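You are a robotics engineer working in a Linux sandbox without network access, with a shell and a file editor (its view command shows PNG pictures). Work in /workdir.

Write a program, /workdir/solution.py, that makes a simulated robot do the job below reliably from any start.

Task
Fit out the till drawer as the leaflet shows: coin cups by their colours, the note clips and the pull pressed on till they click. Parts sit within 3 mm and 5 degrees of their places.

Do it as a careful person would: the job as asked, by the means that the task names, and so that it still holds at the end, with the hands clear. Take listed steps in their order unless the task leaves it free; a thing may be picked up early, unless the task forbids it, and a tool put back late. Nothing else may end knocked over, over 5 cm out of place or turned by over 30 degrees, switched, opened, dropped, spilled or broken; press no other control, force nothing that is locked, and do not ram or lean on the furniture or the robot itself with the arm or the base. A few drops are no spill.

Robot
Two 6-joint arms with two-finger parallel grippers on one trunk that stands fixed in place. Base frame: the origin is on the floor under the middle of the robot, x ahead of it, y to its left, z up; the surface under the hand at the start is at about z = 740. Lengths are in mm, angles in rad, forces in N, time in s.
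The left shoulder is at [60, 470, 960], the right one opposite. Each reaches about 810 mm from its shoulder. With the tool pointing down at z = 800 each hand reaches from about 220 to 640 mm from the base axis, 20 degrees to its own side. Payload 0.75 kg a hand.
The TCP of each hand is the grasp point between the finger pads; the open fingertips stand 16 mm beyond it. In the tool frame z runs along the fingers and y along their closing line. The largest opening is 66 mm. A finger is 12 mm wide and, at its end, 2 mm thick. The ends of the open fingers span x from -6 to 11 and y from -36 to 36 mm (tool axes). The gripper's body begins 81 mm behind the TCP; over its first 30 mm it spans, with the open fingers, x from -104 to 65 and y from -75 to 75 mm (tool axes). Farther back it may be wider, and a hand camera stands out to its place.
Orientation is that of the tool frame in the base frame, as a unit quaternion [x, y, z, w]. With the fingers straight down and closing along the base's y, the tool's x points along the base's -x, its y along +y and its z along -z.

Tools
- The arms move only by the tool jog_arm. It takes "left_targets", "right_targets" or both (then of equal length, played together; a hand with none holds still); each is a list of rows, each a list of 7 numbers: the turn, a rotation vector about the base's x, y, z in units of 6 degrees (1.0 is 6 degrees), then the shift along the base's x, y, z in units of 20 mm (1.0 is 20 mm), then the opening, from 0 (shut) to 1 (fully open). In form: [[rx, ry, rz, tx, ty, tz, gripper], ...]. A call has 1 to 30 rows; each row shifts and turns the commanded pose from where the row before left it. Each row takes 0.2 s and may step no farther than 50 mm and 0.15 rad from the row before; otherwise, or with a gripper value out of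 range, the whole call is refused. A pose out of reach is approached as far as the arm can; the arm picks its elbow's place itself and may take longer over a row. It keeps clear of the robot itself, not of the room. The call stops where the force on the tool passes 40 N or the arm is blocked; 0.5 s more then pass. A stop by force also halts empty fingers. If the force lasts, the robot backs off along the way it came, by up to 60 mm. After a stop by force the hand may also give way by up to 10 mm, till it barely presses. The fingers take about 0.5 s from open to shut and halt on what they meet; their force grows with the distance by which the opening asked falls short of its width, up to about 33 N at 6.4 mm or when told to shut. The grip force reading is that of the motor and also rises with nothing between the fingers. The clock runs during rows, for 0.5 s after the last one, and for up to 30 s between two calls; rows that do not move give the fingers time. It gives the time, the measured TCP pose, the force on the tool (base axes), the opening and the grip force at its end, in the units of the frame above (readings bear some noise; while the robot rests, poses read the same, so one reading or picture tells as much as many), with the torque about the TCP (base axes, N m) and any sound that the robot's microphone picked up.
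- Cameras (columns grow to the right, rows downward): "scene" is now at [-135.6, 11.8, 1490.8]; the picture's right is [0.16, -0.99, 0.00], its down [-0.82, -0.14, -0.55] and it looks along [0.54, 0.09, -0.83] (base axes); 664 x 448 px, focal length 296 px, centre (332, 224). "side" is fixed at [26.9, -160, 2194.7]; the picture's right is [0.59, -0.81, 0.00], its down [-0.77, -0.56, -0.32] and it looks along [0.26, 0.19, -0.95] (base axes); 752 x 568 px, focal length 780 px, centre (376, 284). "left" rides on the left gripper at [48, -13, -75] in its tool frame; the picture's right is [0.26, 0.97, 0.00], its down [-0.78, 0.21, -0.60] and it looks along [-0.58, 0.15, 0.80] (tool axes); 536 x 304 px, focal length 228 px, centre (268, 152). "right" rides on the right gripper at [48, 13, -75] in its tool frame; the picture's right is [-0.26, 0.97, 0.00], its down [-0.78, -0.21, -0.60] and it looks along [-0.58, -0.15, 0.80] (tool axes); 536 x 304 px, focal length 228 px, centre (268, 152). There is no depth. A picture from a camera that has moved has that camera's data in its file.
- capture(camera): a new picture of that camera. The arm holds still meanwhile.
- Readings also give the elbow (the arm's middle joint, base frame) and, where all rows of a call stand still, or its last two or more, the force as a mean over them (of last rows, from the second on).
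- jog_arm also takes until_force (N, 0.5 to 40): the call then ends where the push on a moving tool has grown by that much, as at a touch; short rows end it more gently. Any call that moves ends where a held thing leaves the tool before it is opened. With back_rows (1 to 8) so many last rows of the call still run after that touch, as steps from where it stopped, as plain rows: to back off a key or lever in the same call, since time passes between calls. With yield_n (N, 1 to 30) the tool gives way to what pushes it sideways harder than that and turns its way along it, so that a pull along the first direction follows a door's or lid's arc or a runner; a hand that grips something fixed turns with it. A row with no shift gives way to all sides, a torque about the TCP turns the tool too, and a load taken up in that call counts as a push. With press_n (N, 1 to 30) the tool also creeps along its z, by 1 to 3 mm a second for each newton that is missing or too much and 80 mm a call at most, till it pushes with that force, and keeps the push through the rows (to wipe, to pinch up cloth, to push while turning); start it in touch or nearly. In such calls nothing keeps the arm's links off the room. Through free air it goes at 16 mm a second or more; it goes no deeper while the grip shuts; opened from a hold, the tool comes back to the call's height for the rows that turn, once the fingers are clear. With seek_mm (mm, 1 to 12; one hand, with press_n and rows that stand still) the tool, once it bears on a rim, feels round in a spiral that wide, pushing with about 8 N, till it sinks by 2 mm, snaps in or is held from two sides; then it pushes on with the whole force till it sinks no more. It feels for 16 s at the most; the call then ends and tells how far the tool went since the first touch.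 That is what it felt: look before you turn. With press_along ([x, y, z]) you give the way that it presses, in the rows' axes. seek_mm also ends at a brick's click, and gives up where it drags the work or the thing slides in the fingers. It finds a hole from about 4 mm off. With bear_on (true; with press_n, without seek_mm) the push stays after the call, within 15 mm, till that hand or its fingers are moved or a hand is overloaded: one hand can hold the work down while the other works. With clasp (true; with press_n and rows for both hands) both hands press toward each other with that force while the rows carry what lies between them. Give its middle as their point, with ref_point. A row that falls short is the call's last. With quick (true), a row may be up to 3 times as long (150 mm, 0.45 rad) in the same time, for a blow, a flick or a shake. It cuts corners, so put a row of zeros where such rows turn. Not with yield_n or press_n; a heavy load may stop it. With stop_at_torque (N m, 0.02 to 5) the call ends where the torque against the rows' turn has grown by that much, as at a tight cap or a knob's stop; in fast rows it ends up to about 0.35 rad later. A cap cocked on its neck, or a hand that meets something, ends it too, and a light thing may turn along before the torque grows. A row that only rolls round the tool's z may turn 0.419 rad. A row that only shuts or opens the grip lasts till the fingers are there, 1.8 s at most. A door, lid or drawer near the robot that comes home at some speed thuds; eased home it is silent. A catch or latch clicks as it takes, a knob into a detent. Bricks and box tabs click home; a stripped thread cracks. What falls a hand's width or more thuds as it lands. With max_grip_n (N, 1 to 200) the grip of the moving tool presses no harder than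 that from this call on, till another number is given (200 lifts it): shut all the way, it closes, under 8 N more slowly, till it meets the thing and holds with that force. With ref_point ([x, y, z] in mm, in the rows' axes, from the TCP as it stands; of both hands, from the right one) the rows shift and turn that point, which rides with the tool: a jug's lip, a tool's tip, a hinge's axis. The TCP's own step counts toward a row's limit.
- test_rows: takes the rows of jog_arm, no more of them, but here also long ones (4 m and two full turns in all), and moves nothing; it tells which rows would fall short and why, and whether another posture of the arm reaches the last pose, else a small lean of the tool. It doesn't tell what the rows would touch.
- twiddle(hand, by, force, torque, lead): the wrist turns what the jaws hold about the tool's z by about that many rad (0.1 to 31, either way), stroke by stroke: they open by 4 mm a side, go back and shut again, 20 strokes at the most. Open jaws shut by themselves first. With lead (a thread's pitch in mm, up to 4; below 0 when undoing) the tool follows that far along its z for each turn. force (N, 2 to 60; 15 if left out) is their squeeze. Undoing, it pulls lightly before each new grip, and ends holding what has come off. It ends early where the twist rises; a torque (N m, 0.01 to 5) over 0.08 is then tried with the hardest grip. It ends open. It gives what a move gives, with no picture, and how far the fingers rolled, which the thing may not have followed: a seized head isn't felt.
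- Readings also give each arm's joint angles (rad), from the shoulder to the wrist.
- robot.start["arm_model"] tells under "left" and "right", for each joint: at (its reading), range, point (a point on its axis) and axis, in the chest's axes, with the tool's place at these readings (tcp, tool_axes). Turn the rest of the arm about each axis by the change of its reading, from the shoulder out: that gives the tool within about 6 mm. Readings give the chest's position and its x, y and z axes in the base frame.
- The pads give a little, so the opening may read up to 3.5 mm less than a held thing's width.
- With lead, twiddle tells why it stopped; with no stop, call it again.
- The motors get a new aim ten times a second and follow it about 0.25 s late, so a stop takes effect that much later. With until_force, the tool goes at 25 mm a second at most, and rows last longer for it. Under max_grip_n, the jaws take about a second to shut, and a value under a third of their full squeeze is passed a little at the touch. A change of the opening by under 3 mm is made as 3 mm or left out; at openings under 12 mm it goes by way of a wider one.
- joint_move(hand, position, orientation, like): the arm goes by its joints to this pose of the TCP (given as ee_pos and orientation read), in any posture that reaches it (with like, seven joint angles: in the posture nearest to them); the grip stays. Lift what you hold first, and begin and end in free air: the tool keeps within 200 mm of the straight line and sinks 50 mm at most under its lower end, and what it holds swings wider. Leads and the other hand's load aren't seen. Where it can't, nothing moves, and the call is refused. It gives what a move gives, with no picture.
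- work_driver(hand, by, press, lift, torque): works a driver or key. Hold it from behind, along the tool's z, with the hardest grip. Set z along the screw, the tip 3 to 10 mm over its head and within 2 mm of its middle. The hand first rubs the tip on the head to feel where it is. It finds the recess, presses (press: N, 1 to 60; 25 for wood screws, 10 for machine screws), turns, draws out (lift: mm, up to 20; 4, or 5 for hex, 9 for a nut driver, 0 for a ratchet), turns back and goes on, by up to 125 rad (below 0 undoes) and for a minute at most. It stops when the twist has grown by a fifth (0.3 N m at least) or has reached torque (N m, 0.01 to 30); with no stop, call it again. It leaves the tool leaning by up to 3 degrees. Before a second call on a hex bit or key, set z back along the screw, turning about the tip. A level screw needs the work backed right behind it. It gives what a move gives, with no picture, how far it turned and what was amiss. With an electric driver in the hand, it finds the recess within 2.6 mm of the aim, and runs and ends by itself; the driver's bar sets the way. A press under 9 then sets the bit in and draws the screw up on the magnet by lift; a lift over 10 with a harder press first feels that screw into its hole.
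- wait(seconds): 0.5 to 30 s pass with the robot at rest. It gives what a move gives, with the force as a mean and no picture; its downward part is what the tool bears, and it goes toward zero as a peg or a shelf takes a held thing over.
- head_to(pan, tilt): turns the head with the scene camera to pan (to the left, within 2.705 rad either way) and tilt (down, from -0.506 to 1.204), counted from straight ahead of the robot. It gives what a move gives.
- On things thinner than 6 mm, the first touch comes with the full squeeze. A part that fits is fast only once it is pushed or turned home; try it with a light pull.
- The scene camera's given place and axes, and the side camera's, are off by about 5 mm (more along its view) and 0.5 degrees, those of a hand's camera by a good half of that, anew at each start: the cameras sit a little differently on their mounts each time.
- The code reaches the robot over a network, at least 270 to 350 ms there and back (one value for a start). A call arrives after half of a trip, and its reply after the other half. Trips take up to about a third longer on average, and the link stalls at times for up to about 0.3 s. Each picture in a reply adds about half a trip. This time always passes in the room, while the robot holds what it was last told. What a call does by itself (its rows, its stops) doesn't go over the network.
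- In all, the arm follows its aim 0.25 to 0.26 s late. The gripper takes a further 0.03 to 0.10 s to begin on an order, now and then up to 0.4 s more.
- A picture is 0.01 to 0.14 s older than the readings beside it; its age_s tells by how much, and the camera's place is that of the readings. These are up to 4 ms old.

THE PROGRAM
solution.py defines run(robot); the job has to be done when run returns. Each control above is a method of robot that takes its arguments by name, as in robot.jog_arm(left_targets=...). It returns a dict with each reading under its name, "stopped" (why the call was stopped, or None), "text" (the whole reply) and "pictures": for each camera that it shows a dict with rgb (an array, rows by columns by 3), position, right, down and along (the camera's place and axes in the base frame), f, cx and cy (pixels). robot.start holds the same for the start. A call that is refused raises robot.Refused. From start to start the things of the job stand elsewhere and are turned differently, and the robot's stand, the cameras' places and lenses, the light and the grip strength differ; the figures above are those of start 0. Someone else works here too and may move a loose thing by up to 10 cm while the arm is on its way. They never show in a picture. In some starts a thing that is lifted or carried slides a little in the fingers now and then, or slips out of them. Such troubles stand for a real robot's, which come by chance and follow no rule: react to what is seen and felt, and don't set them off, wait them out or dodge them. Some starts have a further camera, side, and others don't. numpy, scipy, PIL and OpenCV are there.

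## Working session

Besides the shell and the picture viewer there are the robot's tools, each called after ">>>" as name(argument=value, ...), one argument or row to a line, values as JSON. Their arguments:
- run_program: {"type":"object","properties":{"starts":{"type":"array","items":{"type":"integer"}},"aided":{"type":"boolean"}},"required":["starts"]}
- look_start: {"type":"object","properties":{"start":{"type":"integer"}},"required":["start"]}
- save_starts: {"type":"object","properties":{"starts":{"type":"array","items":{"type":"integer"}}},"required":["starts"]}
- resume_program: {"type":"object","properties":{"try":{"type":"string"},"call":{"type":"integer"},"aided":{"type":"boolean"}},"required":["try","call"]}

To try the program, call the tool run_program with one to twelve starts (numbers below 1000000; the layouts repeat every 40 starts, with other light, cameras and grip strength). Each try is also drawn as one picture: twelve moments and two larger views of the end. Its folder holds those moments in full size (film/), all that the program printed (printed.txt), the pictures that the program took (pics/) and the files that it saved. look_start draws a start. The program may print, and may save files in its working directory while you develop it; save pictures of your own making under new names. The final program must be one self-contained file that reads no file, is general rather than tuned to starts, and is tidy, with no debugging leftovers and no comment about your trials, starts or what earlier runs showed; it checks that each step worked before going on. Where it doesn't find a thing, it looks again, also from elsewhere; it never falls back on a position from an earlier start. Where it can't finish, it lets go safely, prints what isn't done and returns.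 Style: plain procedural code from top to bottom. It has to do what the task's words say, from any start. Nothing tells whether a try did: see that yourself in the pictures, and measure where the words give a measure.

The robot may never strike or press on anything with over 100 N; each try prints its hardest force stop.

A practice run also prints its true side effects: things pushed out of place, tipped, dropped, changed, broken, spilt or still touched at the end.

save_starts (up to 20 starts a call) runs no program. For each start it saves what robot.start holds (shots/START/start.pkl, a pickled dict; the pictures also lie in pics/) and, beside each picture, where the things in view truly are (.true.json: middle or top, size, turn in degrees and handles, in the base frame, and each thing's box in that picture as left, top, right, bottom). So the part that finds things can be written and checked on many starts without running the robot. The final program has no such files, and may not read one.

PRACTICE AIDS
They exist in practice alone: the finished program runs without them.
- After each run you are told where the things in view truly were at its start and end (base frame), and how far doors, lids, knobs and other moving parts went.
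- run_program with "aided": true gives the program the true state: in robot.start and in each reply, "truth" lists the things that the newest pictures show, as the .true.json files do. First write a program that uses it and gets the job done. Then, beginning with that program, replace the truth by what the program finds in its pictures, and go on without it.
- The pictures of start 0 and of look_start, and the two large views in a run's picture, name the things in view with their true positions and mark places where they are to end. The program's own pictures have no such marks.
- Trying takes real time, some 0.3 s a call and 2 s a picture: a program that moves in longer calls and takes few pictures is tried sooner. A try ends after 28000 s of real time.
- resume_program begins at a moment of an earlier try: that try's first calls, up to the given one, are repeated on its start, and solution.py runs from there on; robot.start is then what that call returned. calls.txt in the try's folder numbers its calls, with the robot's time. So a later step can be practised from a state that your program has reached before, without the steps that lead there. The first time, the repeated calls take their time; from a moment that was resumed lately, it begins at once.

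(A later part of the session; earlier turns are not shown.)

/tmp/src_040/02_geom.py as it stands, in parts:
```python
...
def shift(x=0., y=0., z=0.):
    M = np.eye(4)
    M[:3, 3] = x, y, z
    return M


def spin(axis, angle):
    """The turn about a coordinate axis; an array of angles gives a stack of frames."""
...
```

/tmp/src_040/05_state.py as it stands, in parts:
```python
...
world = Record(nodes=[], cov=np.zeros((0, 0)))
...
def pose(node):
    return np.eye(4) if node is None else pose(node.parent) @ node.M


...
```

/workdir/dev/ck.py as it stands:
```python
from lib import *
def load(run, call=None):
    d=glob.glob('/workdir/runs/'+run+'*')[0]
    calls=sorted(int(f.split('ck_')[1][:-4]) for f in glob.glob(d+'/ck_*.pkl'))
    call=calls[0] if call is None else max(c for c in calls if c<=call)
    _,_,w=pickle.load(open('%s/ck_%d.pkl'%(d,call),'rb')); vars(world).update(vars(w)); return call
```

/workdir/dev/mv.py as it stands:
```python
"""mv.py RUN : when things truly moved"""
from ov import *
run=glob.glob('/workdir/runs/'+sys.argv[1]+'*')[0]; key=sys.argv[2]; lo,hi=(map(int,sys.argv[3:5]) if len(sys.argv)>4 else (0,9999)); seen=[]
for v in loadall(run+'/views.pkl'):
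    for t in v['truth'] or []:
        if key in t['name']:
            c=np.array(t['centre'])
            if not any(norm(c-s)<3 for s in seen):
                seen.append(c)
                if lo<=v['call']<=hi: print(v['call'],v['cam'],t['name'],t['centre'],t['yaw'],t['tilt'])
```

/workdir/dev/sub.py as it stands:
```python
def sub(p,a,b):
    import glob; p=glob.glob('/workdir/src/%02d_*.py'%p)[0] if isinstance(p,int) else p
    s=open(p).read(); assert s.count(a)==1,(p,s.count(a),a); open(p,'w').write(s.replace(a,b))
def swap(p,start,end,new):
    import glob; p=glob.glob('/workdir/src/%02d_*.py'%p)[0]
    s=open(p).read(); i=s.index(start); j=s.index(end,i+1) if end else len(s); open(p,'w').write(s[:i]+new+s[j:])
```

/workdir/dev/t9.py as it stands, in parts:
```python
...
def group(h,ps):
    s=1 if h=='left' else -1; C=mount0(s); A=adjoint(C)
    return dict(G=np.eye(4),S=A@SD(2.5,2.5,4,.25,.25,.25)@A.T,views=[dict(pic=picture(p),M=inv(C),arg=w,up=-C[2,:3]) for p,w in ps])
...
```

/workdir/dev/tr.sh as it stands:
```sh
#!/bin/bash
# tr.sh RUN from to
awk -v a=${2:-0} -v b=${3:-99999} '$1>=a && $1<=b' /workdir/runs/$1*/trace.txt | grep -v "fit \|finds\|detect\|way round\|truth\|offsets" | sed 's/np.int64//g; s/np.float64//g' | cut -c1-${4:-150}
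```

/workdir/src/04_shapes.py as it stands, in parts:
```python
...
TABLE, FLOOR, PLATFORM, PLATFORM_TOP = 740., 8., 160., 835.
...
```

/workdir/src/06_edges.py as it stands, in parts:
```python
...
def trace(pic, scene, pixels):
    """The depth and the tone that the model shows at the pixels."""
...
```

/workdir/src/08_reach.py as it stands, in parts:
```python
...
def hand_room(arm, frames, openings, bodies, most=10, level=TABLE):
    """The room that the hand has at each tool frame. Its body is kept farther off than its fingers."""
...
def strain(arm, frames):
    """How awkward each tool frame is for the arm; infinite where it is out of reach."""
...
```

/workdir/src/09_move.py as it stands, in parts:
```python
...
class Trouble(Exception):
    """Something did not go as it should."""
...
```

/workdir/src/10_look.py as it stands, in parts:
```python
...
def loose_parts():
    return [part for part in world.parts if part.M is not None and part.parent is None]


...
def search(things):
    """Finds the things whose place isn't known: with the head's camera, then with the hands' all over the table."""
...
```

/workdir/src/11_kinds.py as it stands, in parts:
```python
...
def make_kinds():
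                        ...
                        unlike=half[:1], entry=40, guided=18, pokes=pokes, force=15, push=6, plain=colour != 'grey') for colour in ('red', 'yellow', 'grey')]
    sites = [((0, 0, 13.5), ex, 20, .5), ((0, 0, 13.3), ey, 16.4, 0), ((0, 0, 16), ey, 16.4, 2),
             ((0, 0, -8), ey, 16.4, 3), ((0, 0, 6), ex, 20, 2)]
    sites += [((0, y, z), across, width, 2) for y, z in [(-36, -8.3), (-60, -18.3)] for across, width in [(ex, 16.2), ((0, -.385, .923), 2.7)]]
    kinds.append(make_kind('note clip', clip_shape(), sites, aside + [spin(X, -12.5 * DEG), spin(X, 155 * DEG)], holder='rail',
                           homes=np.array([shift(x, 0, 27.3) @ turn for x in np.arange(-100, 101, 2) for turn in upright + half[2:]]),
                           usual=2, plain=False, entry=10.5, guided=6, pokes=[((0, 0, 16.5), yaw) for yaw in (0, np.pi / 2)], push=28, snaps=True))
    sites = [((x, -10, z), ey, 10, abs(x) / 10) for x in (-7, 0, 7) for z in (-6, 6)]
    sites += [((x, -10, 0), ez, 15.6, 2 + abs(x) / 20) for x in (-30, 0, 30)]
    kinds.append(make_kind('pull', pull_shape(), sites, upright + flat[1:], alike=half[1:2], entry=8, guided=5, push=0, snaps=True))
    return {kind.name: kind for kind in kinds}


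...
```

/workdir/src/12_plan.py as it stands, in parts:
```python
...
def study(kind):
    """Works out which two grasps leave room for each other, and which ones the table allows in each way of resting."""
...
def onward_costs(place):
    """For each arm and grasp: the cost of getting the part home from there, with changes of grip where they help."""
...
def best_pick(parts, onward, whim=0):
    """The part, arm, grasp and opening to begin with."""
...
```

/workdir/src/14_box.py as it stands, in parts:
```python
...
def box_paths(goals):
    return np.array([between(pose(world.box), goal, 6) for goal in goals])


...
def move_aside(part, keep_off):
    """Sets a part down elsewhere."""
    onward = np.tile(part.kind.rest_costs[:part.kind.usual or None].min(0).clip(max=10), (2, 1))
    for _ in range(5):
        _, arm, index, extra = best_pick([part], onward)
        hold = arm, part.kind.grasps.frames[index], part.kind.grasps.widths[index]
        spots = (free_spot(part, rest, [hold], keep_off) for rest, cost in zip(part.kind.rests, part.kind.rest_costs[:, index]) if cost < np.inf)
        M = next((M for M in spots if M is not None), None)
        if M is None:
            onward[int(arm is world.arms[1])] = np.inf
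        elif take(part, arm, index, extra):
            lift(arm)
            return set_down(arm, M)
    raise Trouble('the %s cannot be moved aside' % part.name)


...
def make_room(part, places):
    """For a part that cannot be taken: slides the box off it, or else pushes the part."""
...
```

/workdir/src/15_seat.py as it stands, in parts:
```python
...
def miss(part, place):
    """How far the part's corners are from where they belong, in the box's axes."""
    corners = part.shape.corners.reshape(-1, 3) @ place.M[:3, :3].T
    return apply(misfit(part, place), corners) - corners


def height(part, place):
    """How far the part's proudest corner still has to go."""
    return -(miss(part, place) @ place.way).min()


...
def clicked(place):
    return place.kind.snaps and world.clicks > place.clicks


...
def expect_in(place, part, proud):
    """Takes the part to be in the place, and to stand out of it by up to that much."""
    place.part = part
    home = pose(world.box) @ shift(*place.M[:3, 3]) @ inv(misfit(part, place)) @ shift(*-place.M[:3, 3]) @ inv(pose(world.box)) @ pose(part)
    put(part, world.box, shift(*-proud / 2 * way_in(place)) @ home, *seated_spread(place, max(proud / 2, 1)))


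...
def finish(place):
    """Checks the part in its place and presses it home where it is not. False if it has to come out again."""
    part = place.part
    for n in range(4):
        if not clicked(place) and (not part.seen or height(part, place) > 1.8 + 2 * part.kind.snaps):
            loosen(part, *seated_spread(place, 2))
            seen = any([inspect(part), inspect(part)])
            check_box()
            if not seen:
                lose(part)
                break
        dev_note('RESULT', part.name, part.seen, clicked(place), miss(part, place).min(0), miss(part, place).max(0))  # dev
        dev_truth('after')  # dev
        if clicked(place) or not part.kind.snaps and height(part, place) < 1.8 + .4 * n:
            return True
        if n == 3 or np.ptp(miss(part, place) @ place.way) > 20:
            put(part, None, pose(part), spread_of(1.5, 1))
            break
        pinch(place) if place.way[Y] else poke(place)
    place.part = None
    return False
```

```bash
cd /workdir/dev; ./tr.sh 043_start113 60 170 150 | uniq | head -50; python3 mv.py 043_start113 pull 100 200; ls ../runs/043_start113/v | sort -n | tail -12 | xargs; cat ../src/12_plan.py
```

```text
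65 147   confirmed grey cup 0.57
67 152 STEP -2 note clip cpu 21 real 207
68 152 box cost 577.28 138.85 [485.75   6.94] -15.88 ['red cup', 'yellow cup', 'grey cup', 'grey cup', 'note clip', 'pull']
68 152 pick cost 0.13 ['red cup', 'left'] [(216), 13]
75 167 closed left red cup 49 48.2
82 181 pick cost 0.02 ['yellow cup', 'left'] [(216), 13]
90 194 closed left yellow cup 49 48.2
97 207 pick cost 0.27 ['grey cup', 'left'] [(219), 13]
105 220 closed left grey cup 49 48.2
112 235 pick cost 0.05 ['grey cup', 'left'] [(217), 13]
119 247 closed left grey cup 49 48.2
126 262 pick cost 12.05 ['note clip', 'left'] [(31), 13]
130 268 pick cost 12.09 ['note clip', 'left'] [(31), 13]
138 281 closed left note clip 20.0 19.0
145 294 pick cost 0.01 ['pull', 'right'] [(69), 13]
153 309 closed right pull 10.0 9.2
154 311   reply jog_arm stopped in row 6 (right hand): the held thing left the tool; the commanded pose is now the measured one {'stopped in row 6 (ri
154 311 TROUBLE a part slipped out of the fingers
164 335   confirmed pull 0.51
164 335 box cost 577.28 106.27 [477.37 -47.47] -10.0 ['pull']
164 335 pick cost inf ['pull', 'left'] [(0), 13]
164 335 TROUBLE no way to take a pull and get it to its place
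167 344 box cost 577.27 110.42 [486.64 -12.48] -10.75 ['pull']
167 344 pick cost inf ['pull', 'left'] [(0), 13]
167 344 TROUBLE no way to take a pull and get it to its place
167 344 STEP 0 long divider cpu 34 real 477
168 344 box cost 577.27 113.1 [494.29 -12.11] -10.86 ['pull']
168 344 pick cost inf ['pull', 'left'] [(0), 13]
168 344 TROUBLE no way to take a pull and get it to its place
169 344 box cost 577.28 101.63 [480.92  -3.03] -14.43 ['pull']
169 344 pick cost inf ['pull', 'left'] [(0), 13]
169 344 TROUBLE no way to take a pull and get it to its place
170 344 box cost 577.27 105.46 [486.1  -23.56] -9.15 ['pull']
170 344 pick cost inf ['pull', 'left'] [(0), 13]
170 344 TROUBLE no way to take a pull and get it to its place
217.png 218.png 219.png 220.png 221.png 222.png 223.png 224.png 225.png 226.png 227.png 228.png
# ---------------------------------------------------------------- planning a part's way into the box

# Balls that fill the hand, as (x, y, z, radius, share of the opening).
BALLS = np.array([(x, s * y, z, r, s / 2) for s in (-1, 1) for x, y, z, r in [(2.6, 2, 10, 7), (2, 6, -4, 12), (0, 11, -24, 19), (0, 15, -52, 28)]]
                 + [(0, y, -96, 36, 0) for y in (-50, 0, 50)] + [(45, 0, -84, 28, 0), (-75, 0, -112, 42, 0), (0, 0, -160, 55, 0)])


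def study(kind):
    """Works out which two grasps leave room for each other, and which ones the table allows in each way of resting."""
    grasps = kind.grasps
    centres = apply(grasps.frames, BALLS[:, :3] + (grasps.widths + 14)[:, None, None] * BALLS[:, 4:] * [0, 1, 0]).astype('f4')
    kind.apart = np.ones((len(centres), len(centres)), bool)
    for a, b in np.ndindex(len(BALLS), len(BALLS)):
        kind.apart &= cdist(centres[:, a], centres[:, b], 'sqeuclidean') > (BALLS[a, 3] + BALLS[b, 3] + 4) ** 2
    frames = [shift(z=TABLE) @ rest @ grasps.frames for rest in kind.rests]
    kind.rest_costs = np.array([np.where((hand_room(world.arms[0], M, grasps.widths + 12, []) > 1.5) & (M[:, Z, Z] < -.45),
                                         4 * (1 + M[:, Z, Z]), np.inf) for M in frames])


def goal_of(place, short=0):
    """The frame in which the part is home, or that far short of it."""
    return pose(world.box) @ shift(*-short * place.way) @ place.M


def back_wall_grasps():
    """The grasps by which the box can be held against the pull, and their costs."""
    frames = world.box.kind.grasps.frames
    aside = np.abs(apply(frames, PAD[None])[:, 0, X])
    return frames[aside < 100], aside[aside < 100] / 25


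def holding_costs(arm, *bodies):
    frames, costs = back_wall_grasps()
    return costs + stance_cost(arm, pose(world.box) @ frames, 24, bodies_on_table() + list(bodies))


def placing_costs(arm, place, frames, widths):
    """For each way round that the part may go in, and each grasp."""
    goal, bodies, holding = goal_of(place, place.way[Y]), bodies_on_table(), holding_costs(other(arm)).min() if place.way[Y] else 0
    return holding + np.array([np.maximum(stance_cost(arm, goal @ turn @ frames, widths + 4, bodies),
                                          strain(arm, goal_of(place, RUN_UP) @ turn @ frames)) for turn in place.kind.alike])


def direct_costs(arm, place):
    """The placing costs of the held part, as it lies in the fingers."""
    part = arm.held
    costs = placing_costs(arm, place, inv(part.M)[None] @ shift(z=-1), part.width + 1)[:, 0]
    return costs + (np.inf if part.kind.grasps.costs[grasp_of(part)] >= 2 else 0)


def onward_costs(place):
    """For each arm and grasp: the cost of getting the part home from there, with changes of grip where they help."""
    kind, grasps = place.kind, place.kind.grasps
    firm = grasps.costs < 2
    costs = np.full((2, len(firm)), np.inf)
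    costs[:, firm] = [placing_costs(arm, place, grasps.frames[firm], grasps.widths[firm]).min(0) for arm in world.arms]
    for _ in range(3):
        taking = costs + grasps.costs
        passed = np.where(kind.apart, taking[::-1, None], np.inf).min(2) + place.passing[:, None]
        lifted = (kind.rest_costs[:, None] + taking).min(2) + place.setting
        costs = np.minimum(costs, np.minimum(passed, (kind.rest_costs + lifted.min(2, keepdims=True)).min(1)))
    return costs


def best_pick(parts, onward, whim=0):
    """The part, arm, grasp and opening to begin with."""
    choices = []
    for part in parts:
        grasps, bodies = part.kind.grasps, bodies_on_table(part)
        for arm, ahead in zip(world.arms, onward):
            able = np.flatnonzero(ahead < np.inf)
            for extra, fee in [(13, 0), (5, 2)] if len(able) else []:
                costs = stance_cost(arm, pose(part) @ grasps.frames[able], np.minimum(grasps.widths[able] + extra, 66), bodies)
                rise = apply(pose(part) @ grasps.frames[able], PAD[None])[:, 0, Z] - pose(part)[Z, 3]
                costs += (grasps.costs + ahead)[able] + fee + (whim + 3 * part.misses) * rng.random(len(able))
                costs -= rise / 3 * (part.shape.radius > 100)
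                choices.append((costs.min(), part, arm, able[costs.argmin()], extra))
    cost, *choice = min(choices, key=lambda choice: choice[0], default=[np.inf])
    dev_note('pick cost', cost, [c.name for c in choice[:2]], choice[2:])  # dev
    if cost == np.inf:
        parts[0].misses += 3 * bool(choices)
        raise Trouble('no way to take a %s and get it to its place' % parts[0].name)
    return choice


def meeting(giver, grasp, width):
    """A tool frame for the giver at which the other hand can come and take the part by the grasp; or None."""
    taker, count = other(giver), 6000
    frames = np.tile(np.eye(4), (count, 1, 1))
    frames[:, :3, :3] = Rotation.from_quat(rng.normal(size=(count, 4))).as_matrix()
    frames[:, :3, 3] = rng.uniform([260, -130, 860], [480, 130, 1030], (count, 3))
    takes, back = frames @ giver.held.M @ grasp, shift(z=-55)
    costs = sum(strain(arm, M) + strain(arm, M @ back) for arm, M in [(giver, frames), (taker, takes)]) + frames[:, Z, 3] / 100
    found, taker.opening, was = None, min(width + 20, 66), taker.opening
    for k in cheapest(costs, 12):
        imagine(taker, parking(taker))
        if arm_room(giver, backward(giver.side, frames[k:k + 1]), 30)[0] > 25:
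            imagine(giver, frames[k])
            rooms = arm_room(taker, backward(taker.side, np.array([takes[k] @ back, takes[k]])), 30)
            if rooms[0] > 8 and rooms[1] > 1.5:
                found = frames[k]
                break
    taker.opening = was
    for arm in world.arms:
        imagine(arm)
    return found


def free_spot(part, rest, holds, keep_off=()):
    """A frame at which the part can rest in the given way, with room for each hold (arm, grasp, width); or None."""
    frames = standing_at(rng.uniform([190, -650, -np.pi], [720, 650, np.pi], (5000, 3))) @ rest
    costs = sum(strain(arm, frames @ grasp) for arm, grasp, _ in holds) + norm(frames[:, :3, 3] - pose(part)[:3, 3], axis=1) / 150
    costs[over_table(frames[:, :3, 3]) < part.shape.radius + 15] = np.inf
    best, bodies = cheapest(costs, 1200), bodies_on_table(part) + list(keep_off)
    room = room_around(apply(shift(z=13) @ frames[best], part.shape.skin[::3]), bodies, 25, -np.inf).min(1, initial=25)
    room[room_around(apply(shift(z=4) @ frames[best], part.shape.skin[::3]), bodies, 4, -np.inf).min(1, initial=4) < 3.5] = 0
    costs[best] += np.where(room > 8, (25 - room) / 3, np.inf)
    best = best[cheapest(costs[best], 50)]
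    costs = costs[best] + sum(stance_cost(arm, frames[best] @ grasp, width + 13, bodies) for arm, grasp, width in holds)
    return frames[best[costs.argmin()]] if costs.min(initial=np.inf) < np.inf else None
```

```bash
cd /workdir/dev; python3 mv.py 043_start113 pull; grep -E "^1(5[4-9]|6[0-7]) " ../runs/043_start113/trace.txt | grep -E "pull" | cut -c1-150 | head; python3 ov.py 043_start113 2 0.7 164 168
```

```text
4 scene brass pull [421.0, -71.0, 748.0] -99.0 90
161 324   finds right {'pull': [0.51, 0.51, 0.51, 0.5]}
161 324     fit r pull  n171 s0.53 w0.49 u0 d0.2 
161 324     fit r pull again n171 s0.53 w0.49 u0 d0.5 
161 324     fit r pull again n171 s0.53 w0.49 u0 d0.3 
161 324   detect pull 0.51 [387. -56. 755.] True
164 335     fit l pull  n121 s0.53 w0.45 u6 d1.4 
164 335     fit l pull again n121 s0.56 w0.49 u4 d1.8 
164 335     fit l pull again n121 s0.55 w0.48 u0 d2.3 
164 335   confirmed pull 0.51
164 335 box cost 577.28 106.27 [477.37 -47.47] -10.0 ['pull']
```

View /workdir/v/m.png

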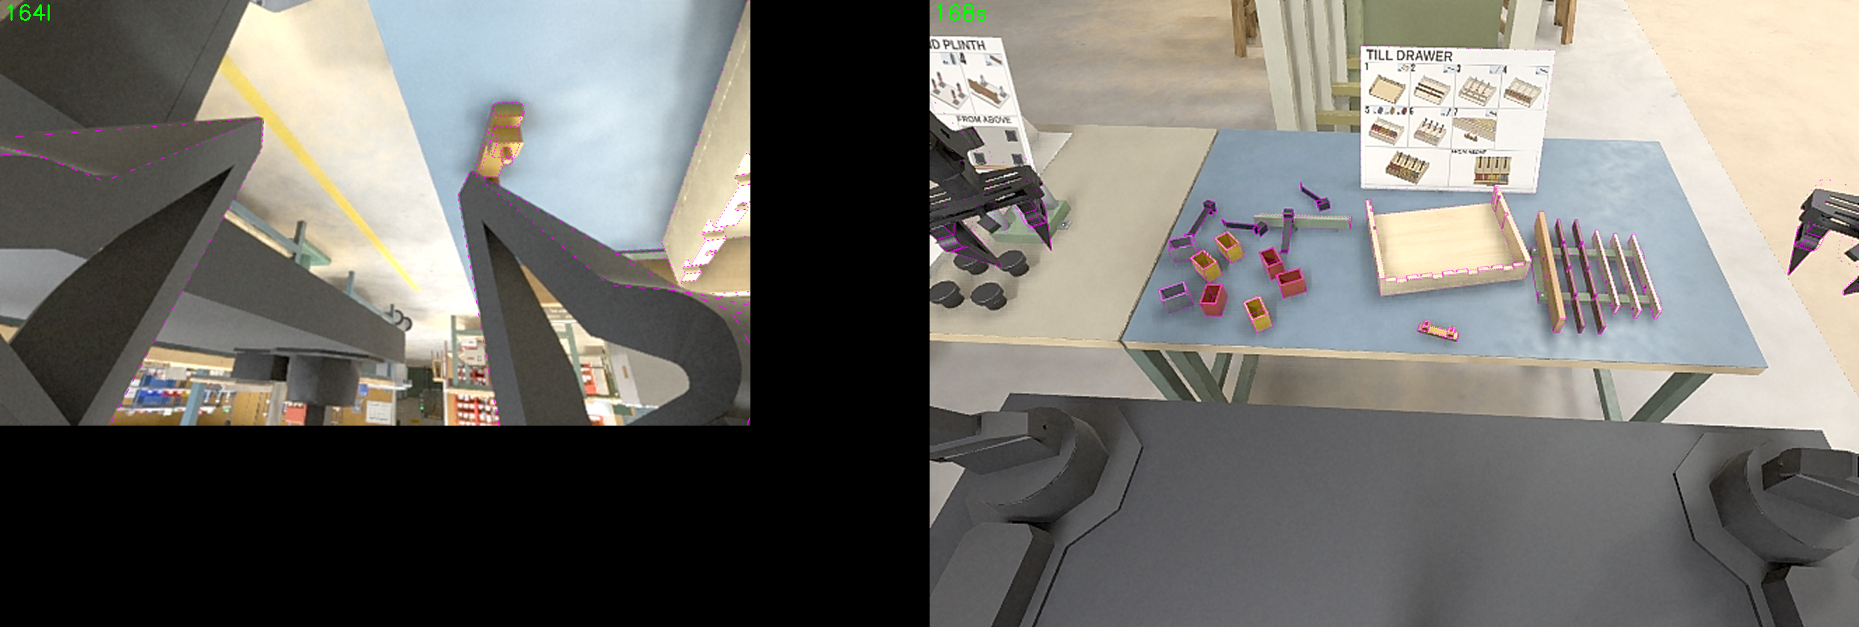

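```bash
cd /workdir/dev; ./tr.sh 043_start114 820 985 170 | uniq | grep -v "doubt\|pick\|change\|direct" | head -70; ls ../runs/043_start114/v | sort -n | awk '$1+0>835 && $1+0<985' | xargs | sed 's/.png//g'
```

```text
824 1629 aim [ 0.93 -0.35 12.01] [ 1.35 -0.15 12.36]
826 1632 aim [-0.28  0.74 14.59] [ 0.23  1.11 15.22]
828 1635 aim [-0.31  0.53 15.38] [-0.07  0.58 15.45]
831 1650 pressed 2.97 [0.8, -0.1, 2.3]
832 1650 height [-0.48 -0.09  2.7 ] [-0.11 -0.01  2.99]
833 1653 pressed -1.0 [-2.9, -2.3, 12.6]
834 1653 height [-2.17  0.18 -2.39] [-1.16  0.32 -1.65]
841 1666 RESULT note clip True False [-0.48 -0.33 -0.41] [-0.01  0.01  0.29]
852 1684 RESULT note clip True False [-1.07 -0.15  0.24] [-0.51  0.16  0.71]
863 1702 RESULT note clip True False [-1.25  0.15  0.7 ] [-0.73  0.33  0.89]
874 1721 RESULT note clip True False [-1.56  0.41  0.91] [-0.95  0.56  0.99]
882 1731 closed right note clip 16.4 15.4
903 1764 aim [ -3.03 -13.78  10.36] [ -1.37 -12.07  14.6 ]
908 1769 aim [ -3.3  -10.67   9.23] [-0.98 -9.56 12.54]
910 1774 aim [-0.07 -0.13 13.03] [ 0.67  0.02 13.22]
913 1788 pressed 1.45 [2.9, 0.3, -2.6]
915 1788 height [-0.81  0.03 -0.27] [0.21 0.44 0.84]
916 1793 pressed -1.87 [1.4, -1.4, 7.9]
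918 1793 height [-1.28 -0.27 -0.86] [0.09 0.62 0.79]
925 1806 RESULT note clip True False [-0.79 -0.28 -0.34] [ 0.01 -0.13  0.14]
937 1833 RESULT note clip True False [-0.22 -0.29 -0.03] [-0.08  0.22  1.06]
948 1852 RESULT note clip True False [-0.05 -0.33  0.31] [0.1  0.13 1.33]
959 1870 RESULT note clip True False [-0.25 -0.3   0.46] [-0.11  0.3   1.87]
967 1887 closed right note clip 16.4 16.6
976 1901 TROUBLE the box is not where it was
979 1912   reply jog_arm stopped in row 12 (right hand): the held thing left the tool; the commanded pose is now the measured one {'heard': 'thud', 'stopped in row 12 (ri
979 1912 TROUBLE a part slipped out of the fingers
982 1915 TROUBLE no note clip is to be found
841 844 852 855 863 866 874 877 879 886 888 890 891 894 895 897 898 900 901 902 903 905 906 907 908 910 914 915 917 918 925 929 937 940 948 951 959 962 964 971 973 975 976 982 983
```

```bash
cd /workdir/dev; python3 ov.py 043_start114 3 0.6 828 834 841 852 874 886 925 964 971; python3 mv.py 043_start114 box 700 990; sed -n '829,838p' ../runs/043_start114/calls.txt | cut -c1-200
```

```text
704 right till drawer box [425.0, -1.0, 767.0] -114.0 0
751 right till drawer box [352.0, -17.0, 767.0] -96.0 0
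795 left till drawer box [349.0, -19.0, 767.0] -95.0 0
886 right till drawer box [357.0, -23.0, 806.0] -94.0 13
888 right till drawer box [359.0, -23.0, 783.0] -94.0 5
900 right till drawer box [363.0, -22.0, 776.0] -93.0 4
905 right till drawer box [375.0, -28.0, 774.0] -92.0 4
910 right till drawer box [385.0, -32.0, 775.0] -92.0 4
914 right till drawer box [384.0, -32.0, 768.0] -92.0 1
948 right till drawer box [388.0, -28.0, 767.0] -92.0 0
971 right till drawer box [392.0, -32.0, 806.0] -91.0 13
973 right till drawer box [396.0, -37.0, 785.0] -91.0 5
982 scene till drawer box [482.0, -249.0, 778.0] -130.0 3
829 1642.4 s jog_arm
830 1648.4 s jog_arm
831 1649.8 s jog_arm
832 1650.2 s capture
833 1653.4 s jog_arm
834 1653.7 s capture
835 1657.0 s jog_arm
836 1659.4 s jog_arm
837 1661.0 s jog_arm
838 1662.2 s jog_arm
```

View /workdir/v/m.png

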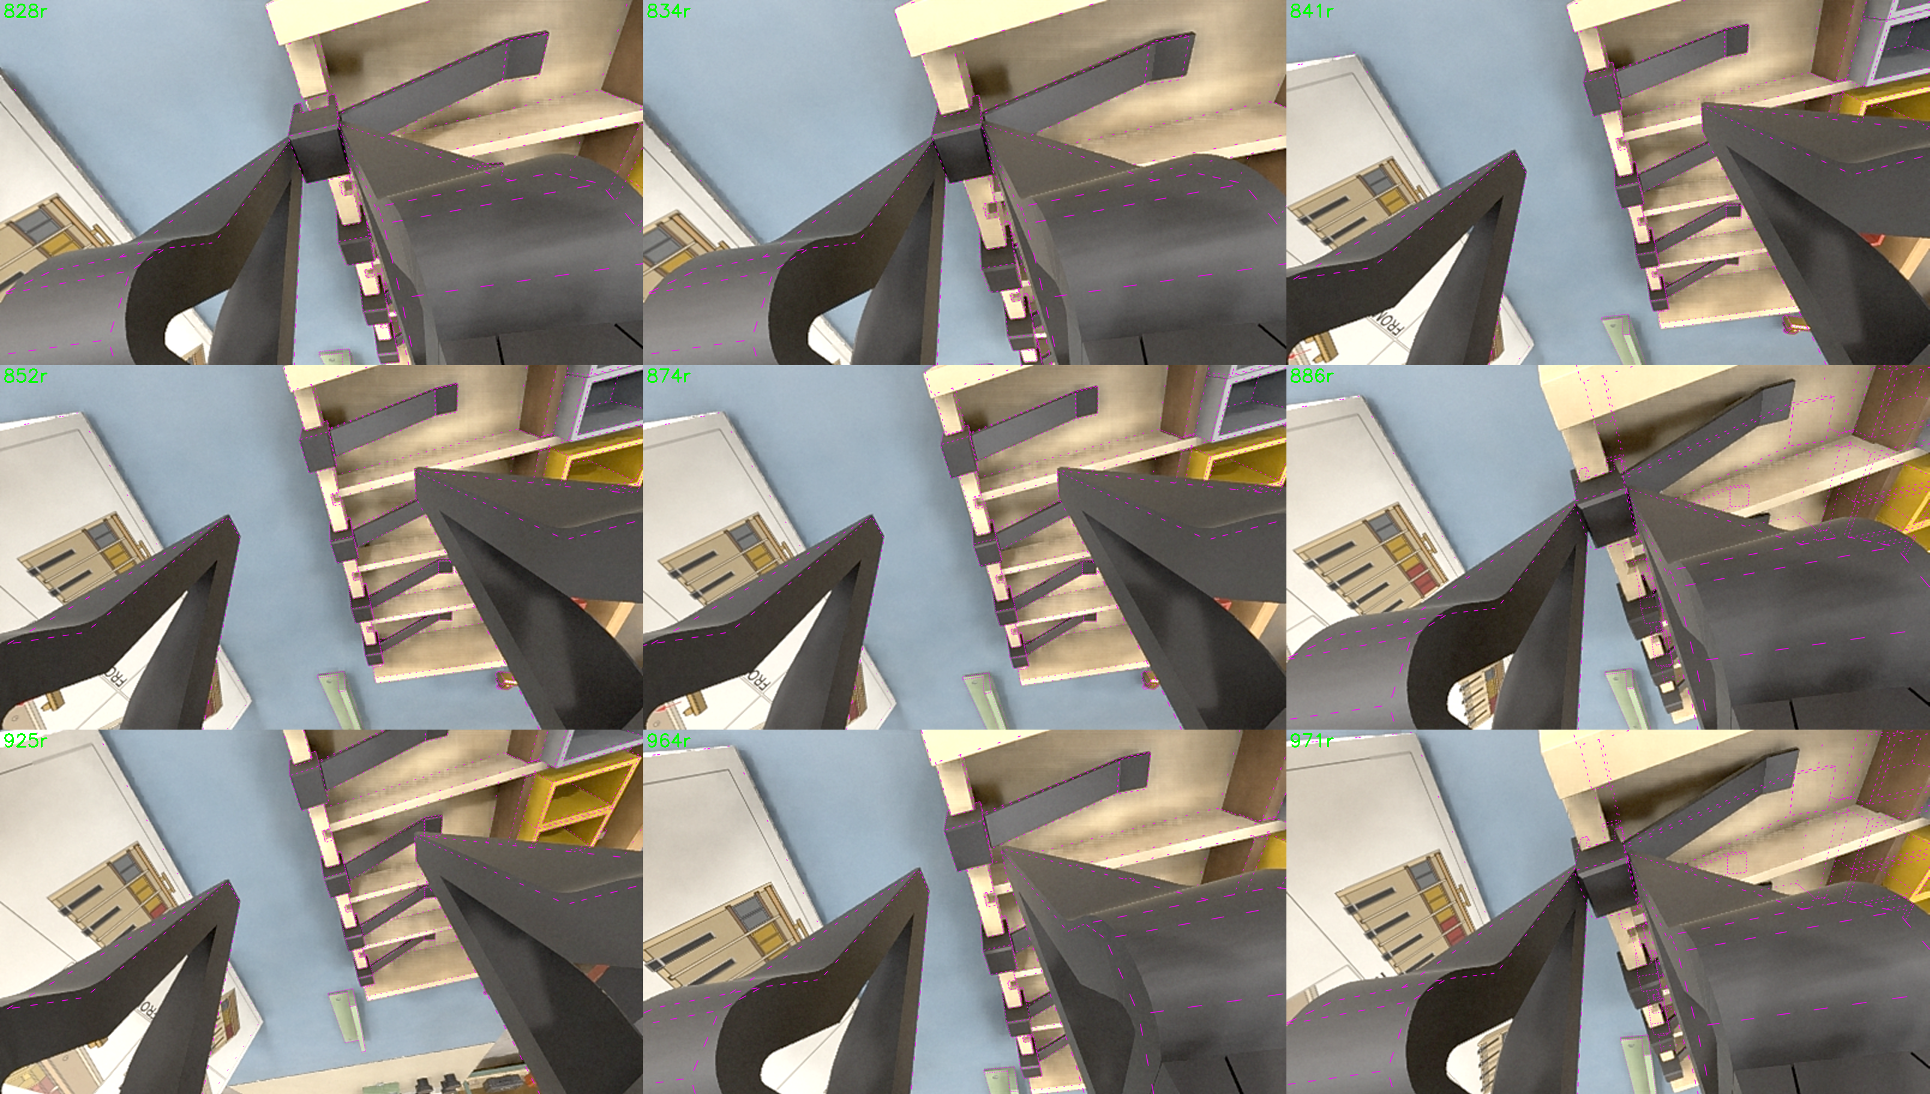

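```bash
cd /workdir/dev; python3 - <<'E'
import glob,re,numpy as np
for name,ax in(('note clip',2),('pull',1)):
    T=[]
    for f in sorted(glob.glob('/workdir/runs/0[234]*/trace.txt')):
        out=[]
        for l in open(f):
            m=re.search(r'RESULT %s (\w+) (\w+) \[(.*?)\] \[(.*?)\]'%name,l)
            if m:
                lo,hi=[float(x.split()[ax]) for x in m.groups()[2:]]
                if m.group(2)=='True': T.append((lo,hi))
                if m.group(2)=='False' or out and 'F' in out[-1]: out.append('%s%.1f/%.1f'%(m.group(2)[0],lo,hi))
        if out: print(f.split('/')[-2],name,' '.join(out))
    print(name,len(T),np.percentile(T,[0,5,50,95,100],axis=0).round(1).T)
E
grep -h "heard" ../runs/04*/trace.txt | grep -v "reply jog_arm" | cut -c1-150 | head; grep -oh "'heard': '[^']*'" ../runs/0[34]*/trace.txt | sort | uniq -c
```

```text
023_start90 note clip F-0.3/1.1 T0.1/0.7
040_start98 note clip F-0.8/0.9 T-0.6/0.6
042_start101 note clip F-3.4/0.1 T-1.1/-0.3
043_start114 note clip F-0.4/0.3 F0.2/0.7 F0.7/0.9 F0.9/1.0 F-0.3/0.1 F-0.0/1.1 F0.3/1.3 F0.5/1.9
note clip 69 [[-20.   -1.1  -0.1   0.7   1.1]
 [ -0.6  -0.3   0.5   1.3   4.1]]
023_start80 pull F-2.3/-1.0 T0.1/0.5
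023_start82 pull F-3.0/-0.8 T-0.5/-0.0
024_start80 pull F-2.0/-1.2 T0.2/0.7
024_start83 pull F-1.6/-0.9 T0.2/1.2
024_start95 pull F-2.7/-1.5 T-0.0/0.2
pull 38 [[-1.  -0.6  0.1  0.7  0.9]
 [-0.1  0.2  0.8  2.1  2.3]]
      2 'heard': 'pop'
     90 'heard': 'snap'
      8 'heard': 'thud'
      1 'heard': 'thud, thud'
```

```bash
cd /workdir/dev; grep -n "def match" -A14 ../src/06_edges.py; grep -n "def imagine" -A8 ../src/*.py; python3 - <<'E'
from sub import *
sub(15,"""        if clicked(place) or not part.kind.snaps and height(part, place) < 1.8 + .4 * n:
            return True
""","""        if clicked(place) or not part.kind.snaps and height(part, place) < 1.8 + .4 * n:
            return True
        if n == 3 and height(part, place) < 2.5:
            print('No click was heard, but the %s is fully down after three more presses.' % part.name)
            return True
""")
sub(16,"""    for part in parts:
        if part.misses > 2:
""","""    for part in parts:
        if part.kind is place.kind and part.kind.snaps and height(part, place) < 2.5 and np.abs(miss(part, place)).max() < 5:
            return expect_in(place, part, 2)
        if part.misses > 2:
""")
sub(14,"""    onward = np.tile(part.kind.rest_costs[:part.kind.usual or None].min(0).clip(max=10), (2, 1))
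""","""    unusual = np.arange(len(part.kind.rests))[:, None] >= part.kind.usual
    onward = np.tile((part.kind.rest_costs + 10 * unusual).min(0), (2, 1))
""")
sub(14,"""        for part in parts:
            move_aside(part, [(world.box_room, M) for M in box_paths([goal])[0]])
""","""        for part in parts:
            if part.misses > 2:
                make_room(part, places)
                raise Trouble('the %s is in the way of the box' % part.name)
            move_aside(part, [(world.box_room, M) for M in box_paths([goal])[0]])
""")
E
cat > t73.py <<'E'
from ck import *
import lib; lib.dev_note=print
load('043_start113',167)
p=world.parts[-1]; print(pose(p)); k=p.kind
print([(c<np.inf).sum() for c in k.rest_costs], [r[2] for r in k.rests])
for arm in world.arms:
    F=pose(p)@k.grasps.frames
    r=hand_room(arm,F,k.grasps.widths+5,[]); s=strain(arm,F); i=np.argsort(-r)[:5]; print(r[i],s[i],k.grasps.widths[i])
E
python3 t73.py; sed -n '/^def hand_room/,$p' ../src/08_reach.py
```

```text
165:def match(camera, thing, M=None, spread=None):
166-    """Fits the thing in the camera's last picture, from where it is expected or from frame M on."""
167-    view = inv(pose(camera))
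168-    M = view @ (pose(thing) if M is None else M)
169-    spread = relation(thing, camera)[1] if spread is None else spread
170-    return fit_edges(camera.pic, thing.shape, M, spread, neighbours(camera, thing, M), view[:3, Z])
../src/08_reach.py:111:def imagine(arm, M=None):
../src/08_reach.py-112-    """Lets the arm stand at a tool frame for the sake of planning, or puts it back where it is."""
../src/08_reach.py-113-    arm.M = forward(arm.side, arm.q + arm.offset + arm.slack) if M is None else M
[[ -0.25  -0.01  -0.97 388.07]
 [ -0.97   0.     0.25 -56.97]
 [  0.     1.    -0.01 755.15]
 [  0.     0.     0.     1.  ]]
[np.int64(40), np.int64(0)] [array([0. , 0. , 1. , 7.8]), array([ 0.,  1.,  0., 15.])]
[0.14 0.14 0.08 0.07 0.01] [inf inf inf inf inf] [15.6 15.6 15.6 15.6 15.6]
[0.14 0.14 0.08 0.07 0.01] [0.01 0.39 0.01 0.44 0.28] [15.6 15.6 15.6 15.6 15.6]
def hand_room(arm, frames, openings, bodies, most=10, level=TABLE):
    """The room that the hand has at each tool frame. Its body is kept farther off than its fingers."""
    rooms = []
    for k in range(0, len(frames), 60):
        half = np.broadcast_to(openings, len(frames))[k:k + 60, None, None] / 2
        points = apply(frames[k:k + 60], arm.skin + half * arm.spreads)
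        rooms.append((room_around(points, bodies, most + arm.margins.max(), level) - arm.margins).min(1))
    return np.concatenate(rooms) if rooms else np.zeros(0)


def platform_room(arm, q):
    """The robot keeps a hand, which it takes to be wide open, off its platform. The room that is left at these readings."""
    points = apply(forward(arm.side, q.T), HAND_CORNERS)
    return np.maximum(points[..., X] - PLATFORM - 20, points[..., Z] - PLATFORM_TOP).min(-1)


def strain(arm, frames):
    """How awkward each tool frame is for the arm; infinite where it is out of reach."""
    q = backward(arm.side, frames) - arm.offset
    reach = norm(frames[..., :3, 3] - WRIST_TO_TCP * frames[..., :3, Z] - shoulder(arm.side), axis=-1)
    spare = np.minimum(q - JOINT_LOW, JOINT_HIGH - q).min(-1)
    cost = (np.maximum(reach - 545, 0) / 25) ** 2 + (np.maximum(.25 - spare, 0) / .18) ** 2 + 4 * (1 + frames[..., Z, Z])
    able, room = (spare > 0) & (reach < 591), np.zeros(reach.shape)
    room[able] = platform_room(arm, q[able])
    return np.where(room > 4, cost + .05 * q[..., 5] ** 2 + (np.maximum(16 - room, 0) / 7) ** 2, np.inf)


def descent_strain(arm, frames):
    return np.maximum(strain(arm, frames), strain(arm, shift(z=HOVER) @ frames) - 1)


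def stance_cost(arm, frames, openings, bodies):
    """The cost of coming down on each tool frame and standing there with the fingers that far apart."""
    cost = descent_strain(arm, frames)
    cost[frames[:, Z, Z] > -.45] = np.inf
    able = np.flatnonzero(cost < np.inf)
    room = hand_room(arm, frames[able], np.broadcast_to(openings, len(frames))[able], bodies, 5)
    cost[able] += np.where(room > .3, (np.maximum(4 - room, 0) / 2) ** 2, np.inf)
    return cost


def arm_room(arm, path, most=25, bodies=None):
    """The room that the whole arm and what it holds have at each row of joint angles."""
    frames = joint_frames(arm.side, path.T)
    bodies = bodies or bodies_on_table() + bodies_of(other(arm))
    room = hand_room(arm, frames[-1], max(arm.opening, arm.width), bodies, most)
    room = np.minimum(room, 2 * platform_room(arm, path - arm.offset) - 6)
    carried = [(frames[1], world.upper_arm.skin), (frames[2], world.forearm.skin)]
    if arm.held:
        carried.append((frames[-1] @ arm.held.M, arm.held.shape.skin))
    points = np.concatenate([apply(M, skin) for M, skin in carried], 1)
    return np.minimum(room, room_around(points, bodies, most).min(1))


def imagine(arm, M=None):
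    """Lets the arm stand at a tool frame for the sake of planning, or puts it back where it is."""
    arm.M = forward(arm.side, arm.q + arm.offset + arm.slack) if M is None else M
```

```bash
cd /workdir/dev; sed -n '/^def pull_shape/,/^def rail/p' ../src/04_shapes.py; python3 - <<'E'
from sub import *
sub(11,"sites += [((x, -10, 0), ez, 15.6, 2 + abs(x) / 20) for x in (-30, 0, 30)]","sites += [((x, -7, 0), ez, 15.6, 2 + abs(x) / 20) for x in (-30, 0, 30)]")
E
cat > t73.py <<'E'
from ck import *
import lib; lib.dev_note=lambda *a:LOG.append(a); LOG=[]
import re
calls={int(l.split()[3]):int(l.split()[0]) for l in open('/workdir/runs/043_start110/trace.txt') if ' STEP ' in l}
for step in (0,2,5,6,14,18):
    load('043_start110',calls[step]); place=world.places[step]; k=place.kind
    vars(k).update(vars(make_kinds()[k.name])); study(k)
    p=next(p for p in loose_parts() if p.kind is k)
    for q in loose_parts():
        if q is not p: q.M=None
    on=onward_costs(place); out=[]
    for rest in k.rests+k.landings:
        r=[]
        for yaw in np.arange(0,6.2,np.pi/4):
            p.M=shift(330,330,TABLE)@spin(Z,yaw)@rest
            try: best_pick([p],on)
            except Trouble: pass
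            p.misses=0; r.append('%.0f'%LOG[-1][1])
        print(k.name,rest[2].round(1),' '.join(r))
E
python3 t73.py
```

```text
def pull_shape():
    """The pegs point to +y; the posts end at y = 7."""
    bar = [(-10 + y * a, z * b) for y, z in [(5, 6), (3, 7.8)] for a in (-1, 1) for b in (-1, 1)]
    return solid([prism(bar, X, -38, 38)] + [block(x - 6, x + 6, -5, 7, -6, 6) for x in (-24, 24)]
                 + [prism(octagon(x, 0, 2.8), Y, 7, 15) for x in (-24, 24)], 'brass')


def rail_shape():
long divider [ 0. -1.  0.  3.] 9 9 9 9 9 9 9 9
long divider [0. 1. 0. 3.] 9 9 9 9 9 9 9 9
long divider [ 0.  0.  1. 13.] -1 -1 -1 -1 -1 -1 -1 -1
long divider [ 0.  0. -1. 13.] 5 5 5 5 5 5 5 5
short divider [ 0. -1.  0.  3.] 10 10 10 10 10 10 10 10
short divider [0. 1. 0. 3.] 10 10 10 10 10 10 10 10
short divider [ 0.  0.  1. 13.] -1 -1 -1 -1 -1 -1 -1 -1
short divider [ 0.  0. -1. 13.] 6 6 6 6 6 6 6 6
front [ 0.  0.  1. 23.] -4 -4 -4 -4 -4 -4 -4 -4
front [ 0. -1.  0.  6.] 8 8 8 8 8 8 8 8
front [0.  1.  0.  6.1] 8 8 8 8 8 8 8 8
red cup [ 0.  0.  1. 20.] 0 1 0 0 0 1 0 0
red cup [ 0.  -1.   0.  24.5] 9 10 10 9 9 9 9 9
red cup [ 1.  0.  0. 16.] 10 9 9 9 9 9 9 10
red cup [ 0.  0. -1. 20.] 10 10 10 10 10 10 10 10
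note clip [ 1.  0.  0. 10.] 14 14 13 13 13 13 13 14
note clip [-1.  0.  0. 10.] 3 3 3 9 9 3 4 3
note clip [ 0.  -0.2  1.   3.2] 2 2 1 1 1 1 1 0
note clip [ 0.   0.4 -0.9 36.4] 15 14 14 14 14 14 14 14
pull [0.  0.  1.  7.8] 12 12 12 12 12 12 12 12
pull [ 0.  1.  0. 15.] 15 15 15 15 15 15 15 15
```

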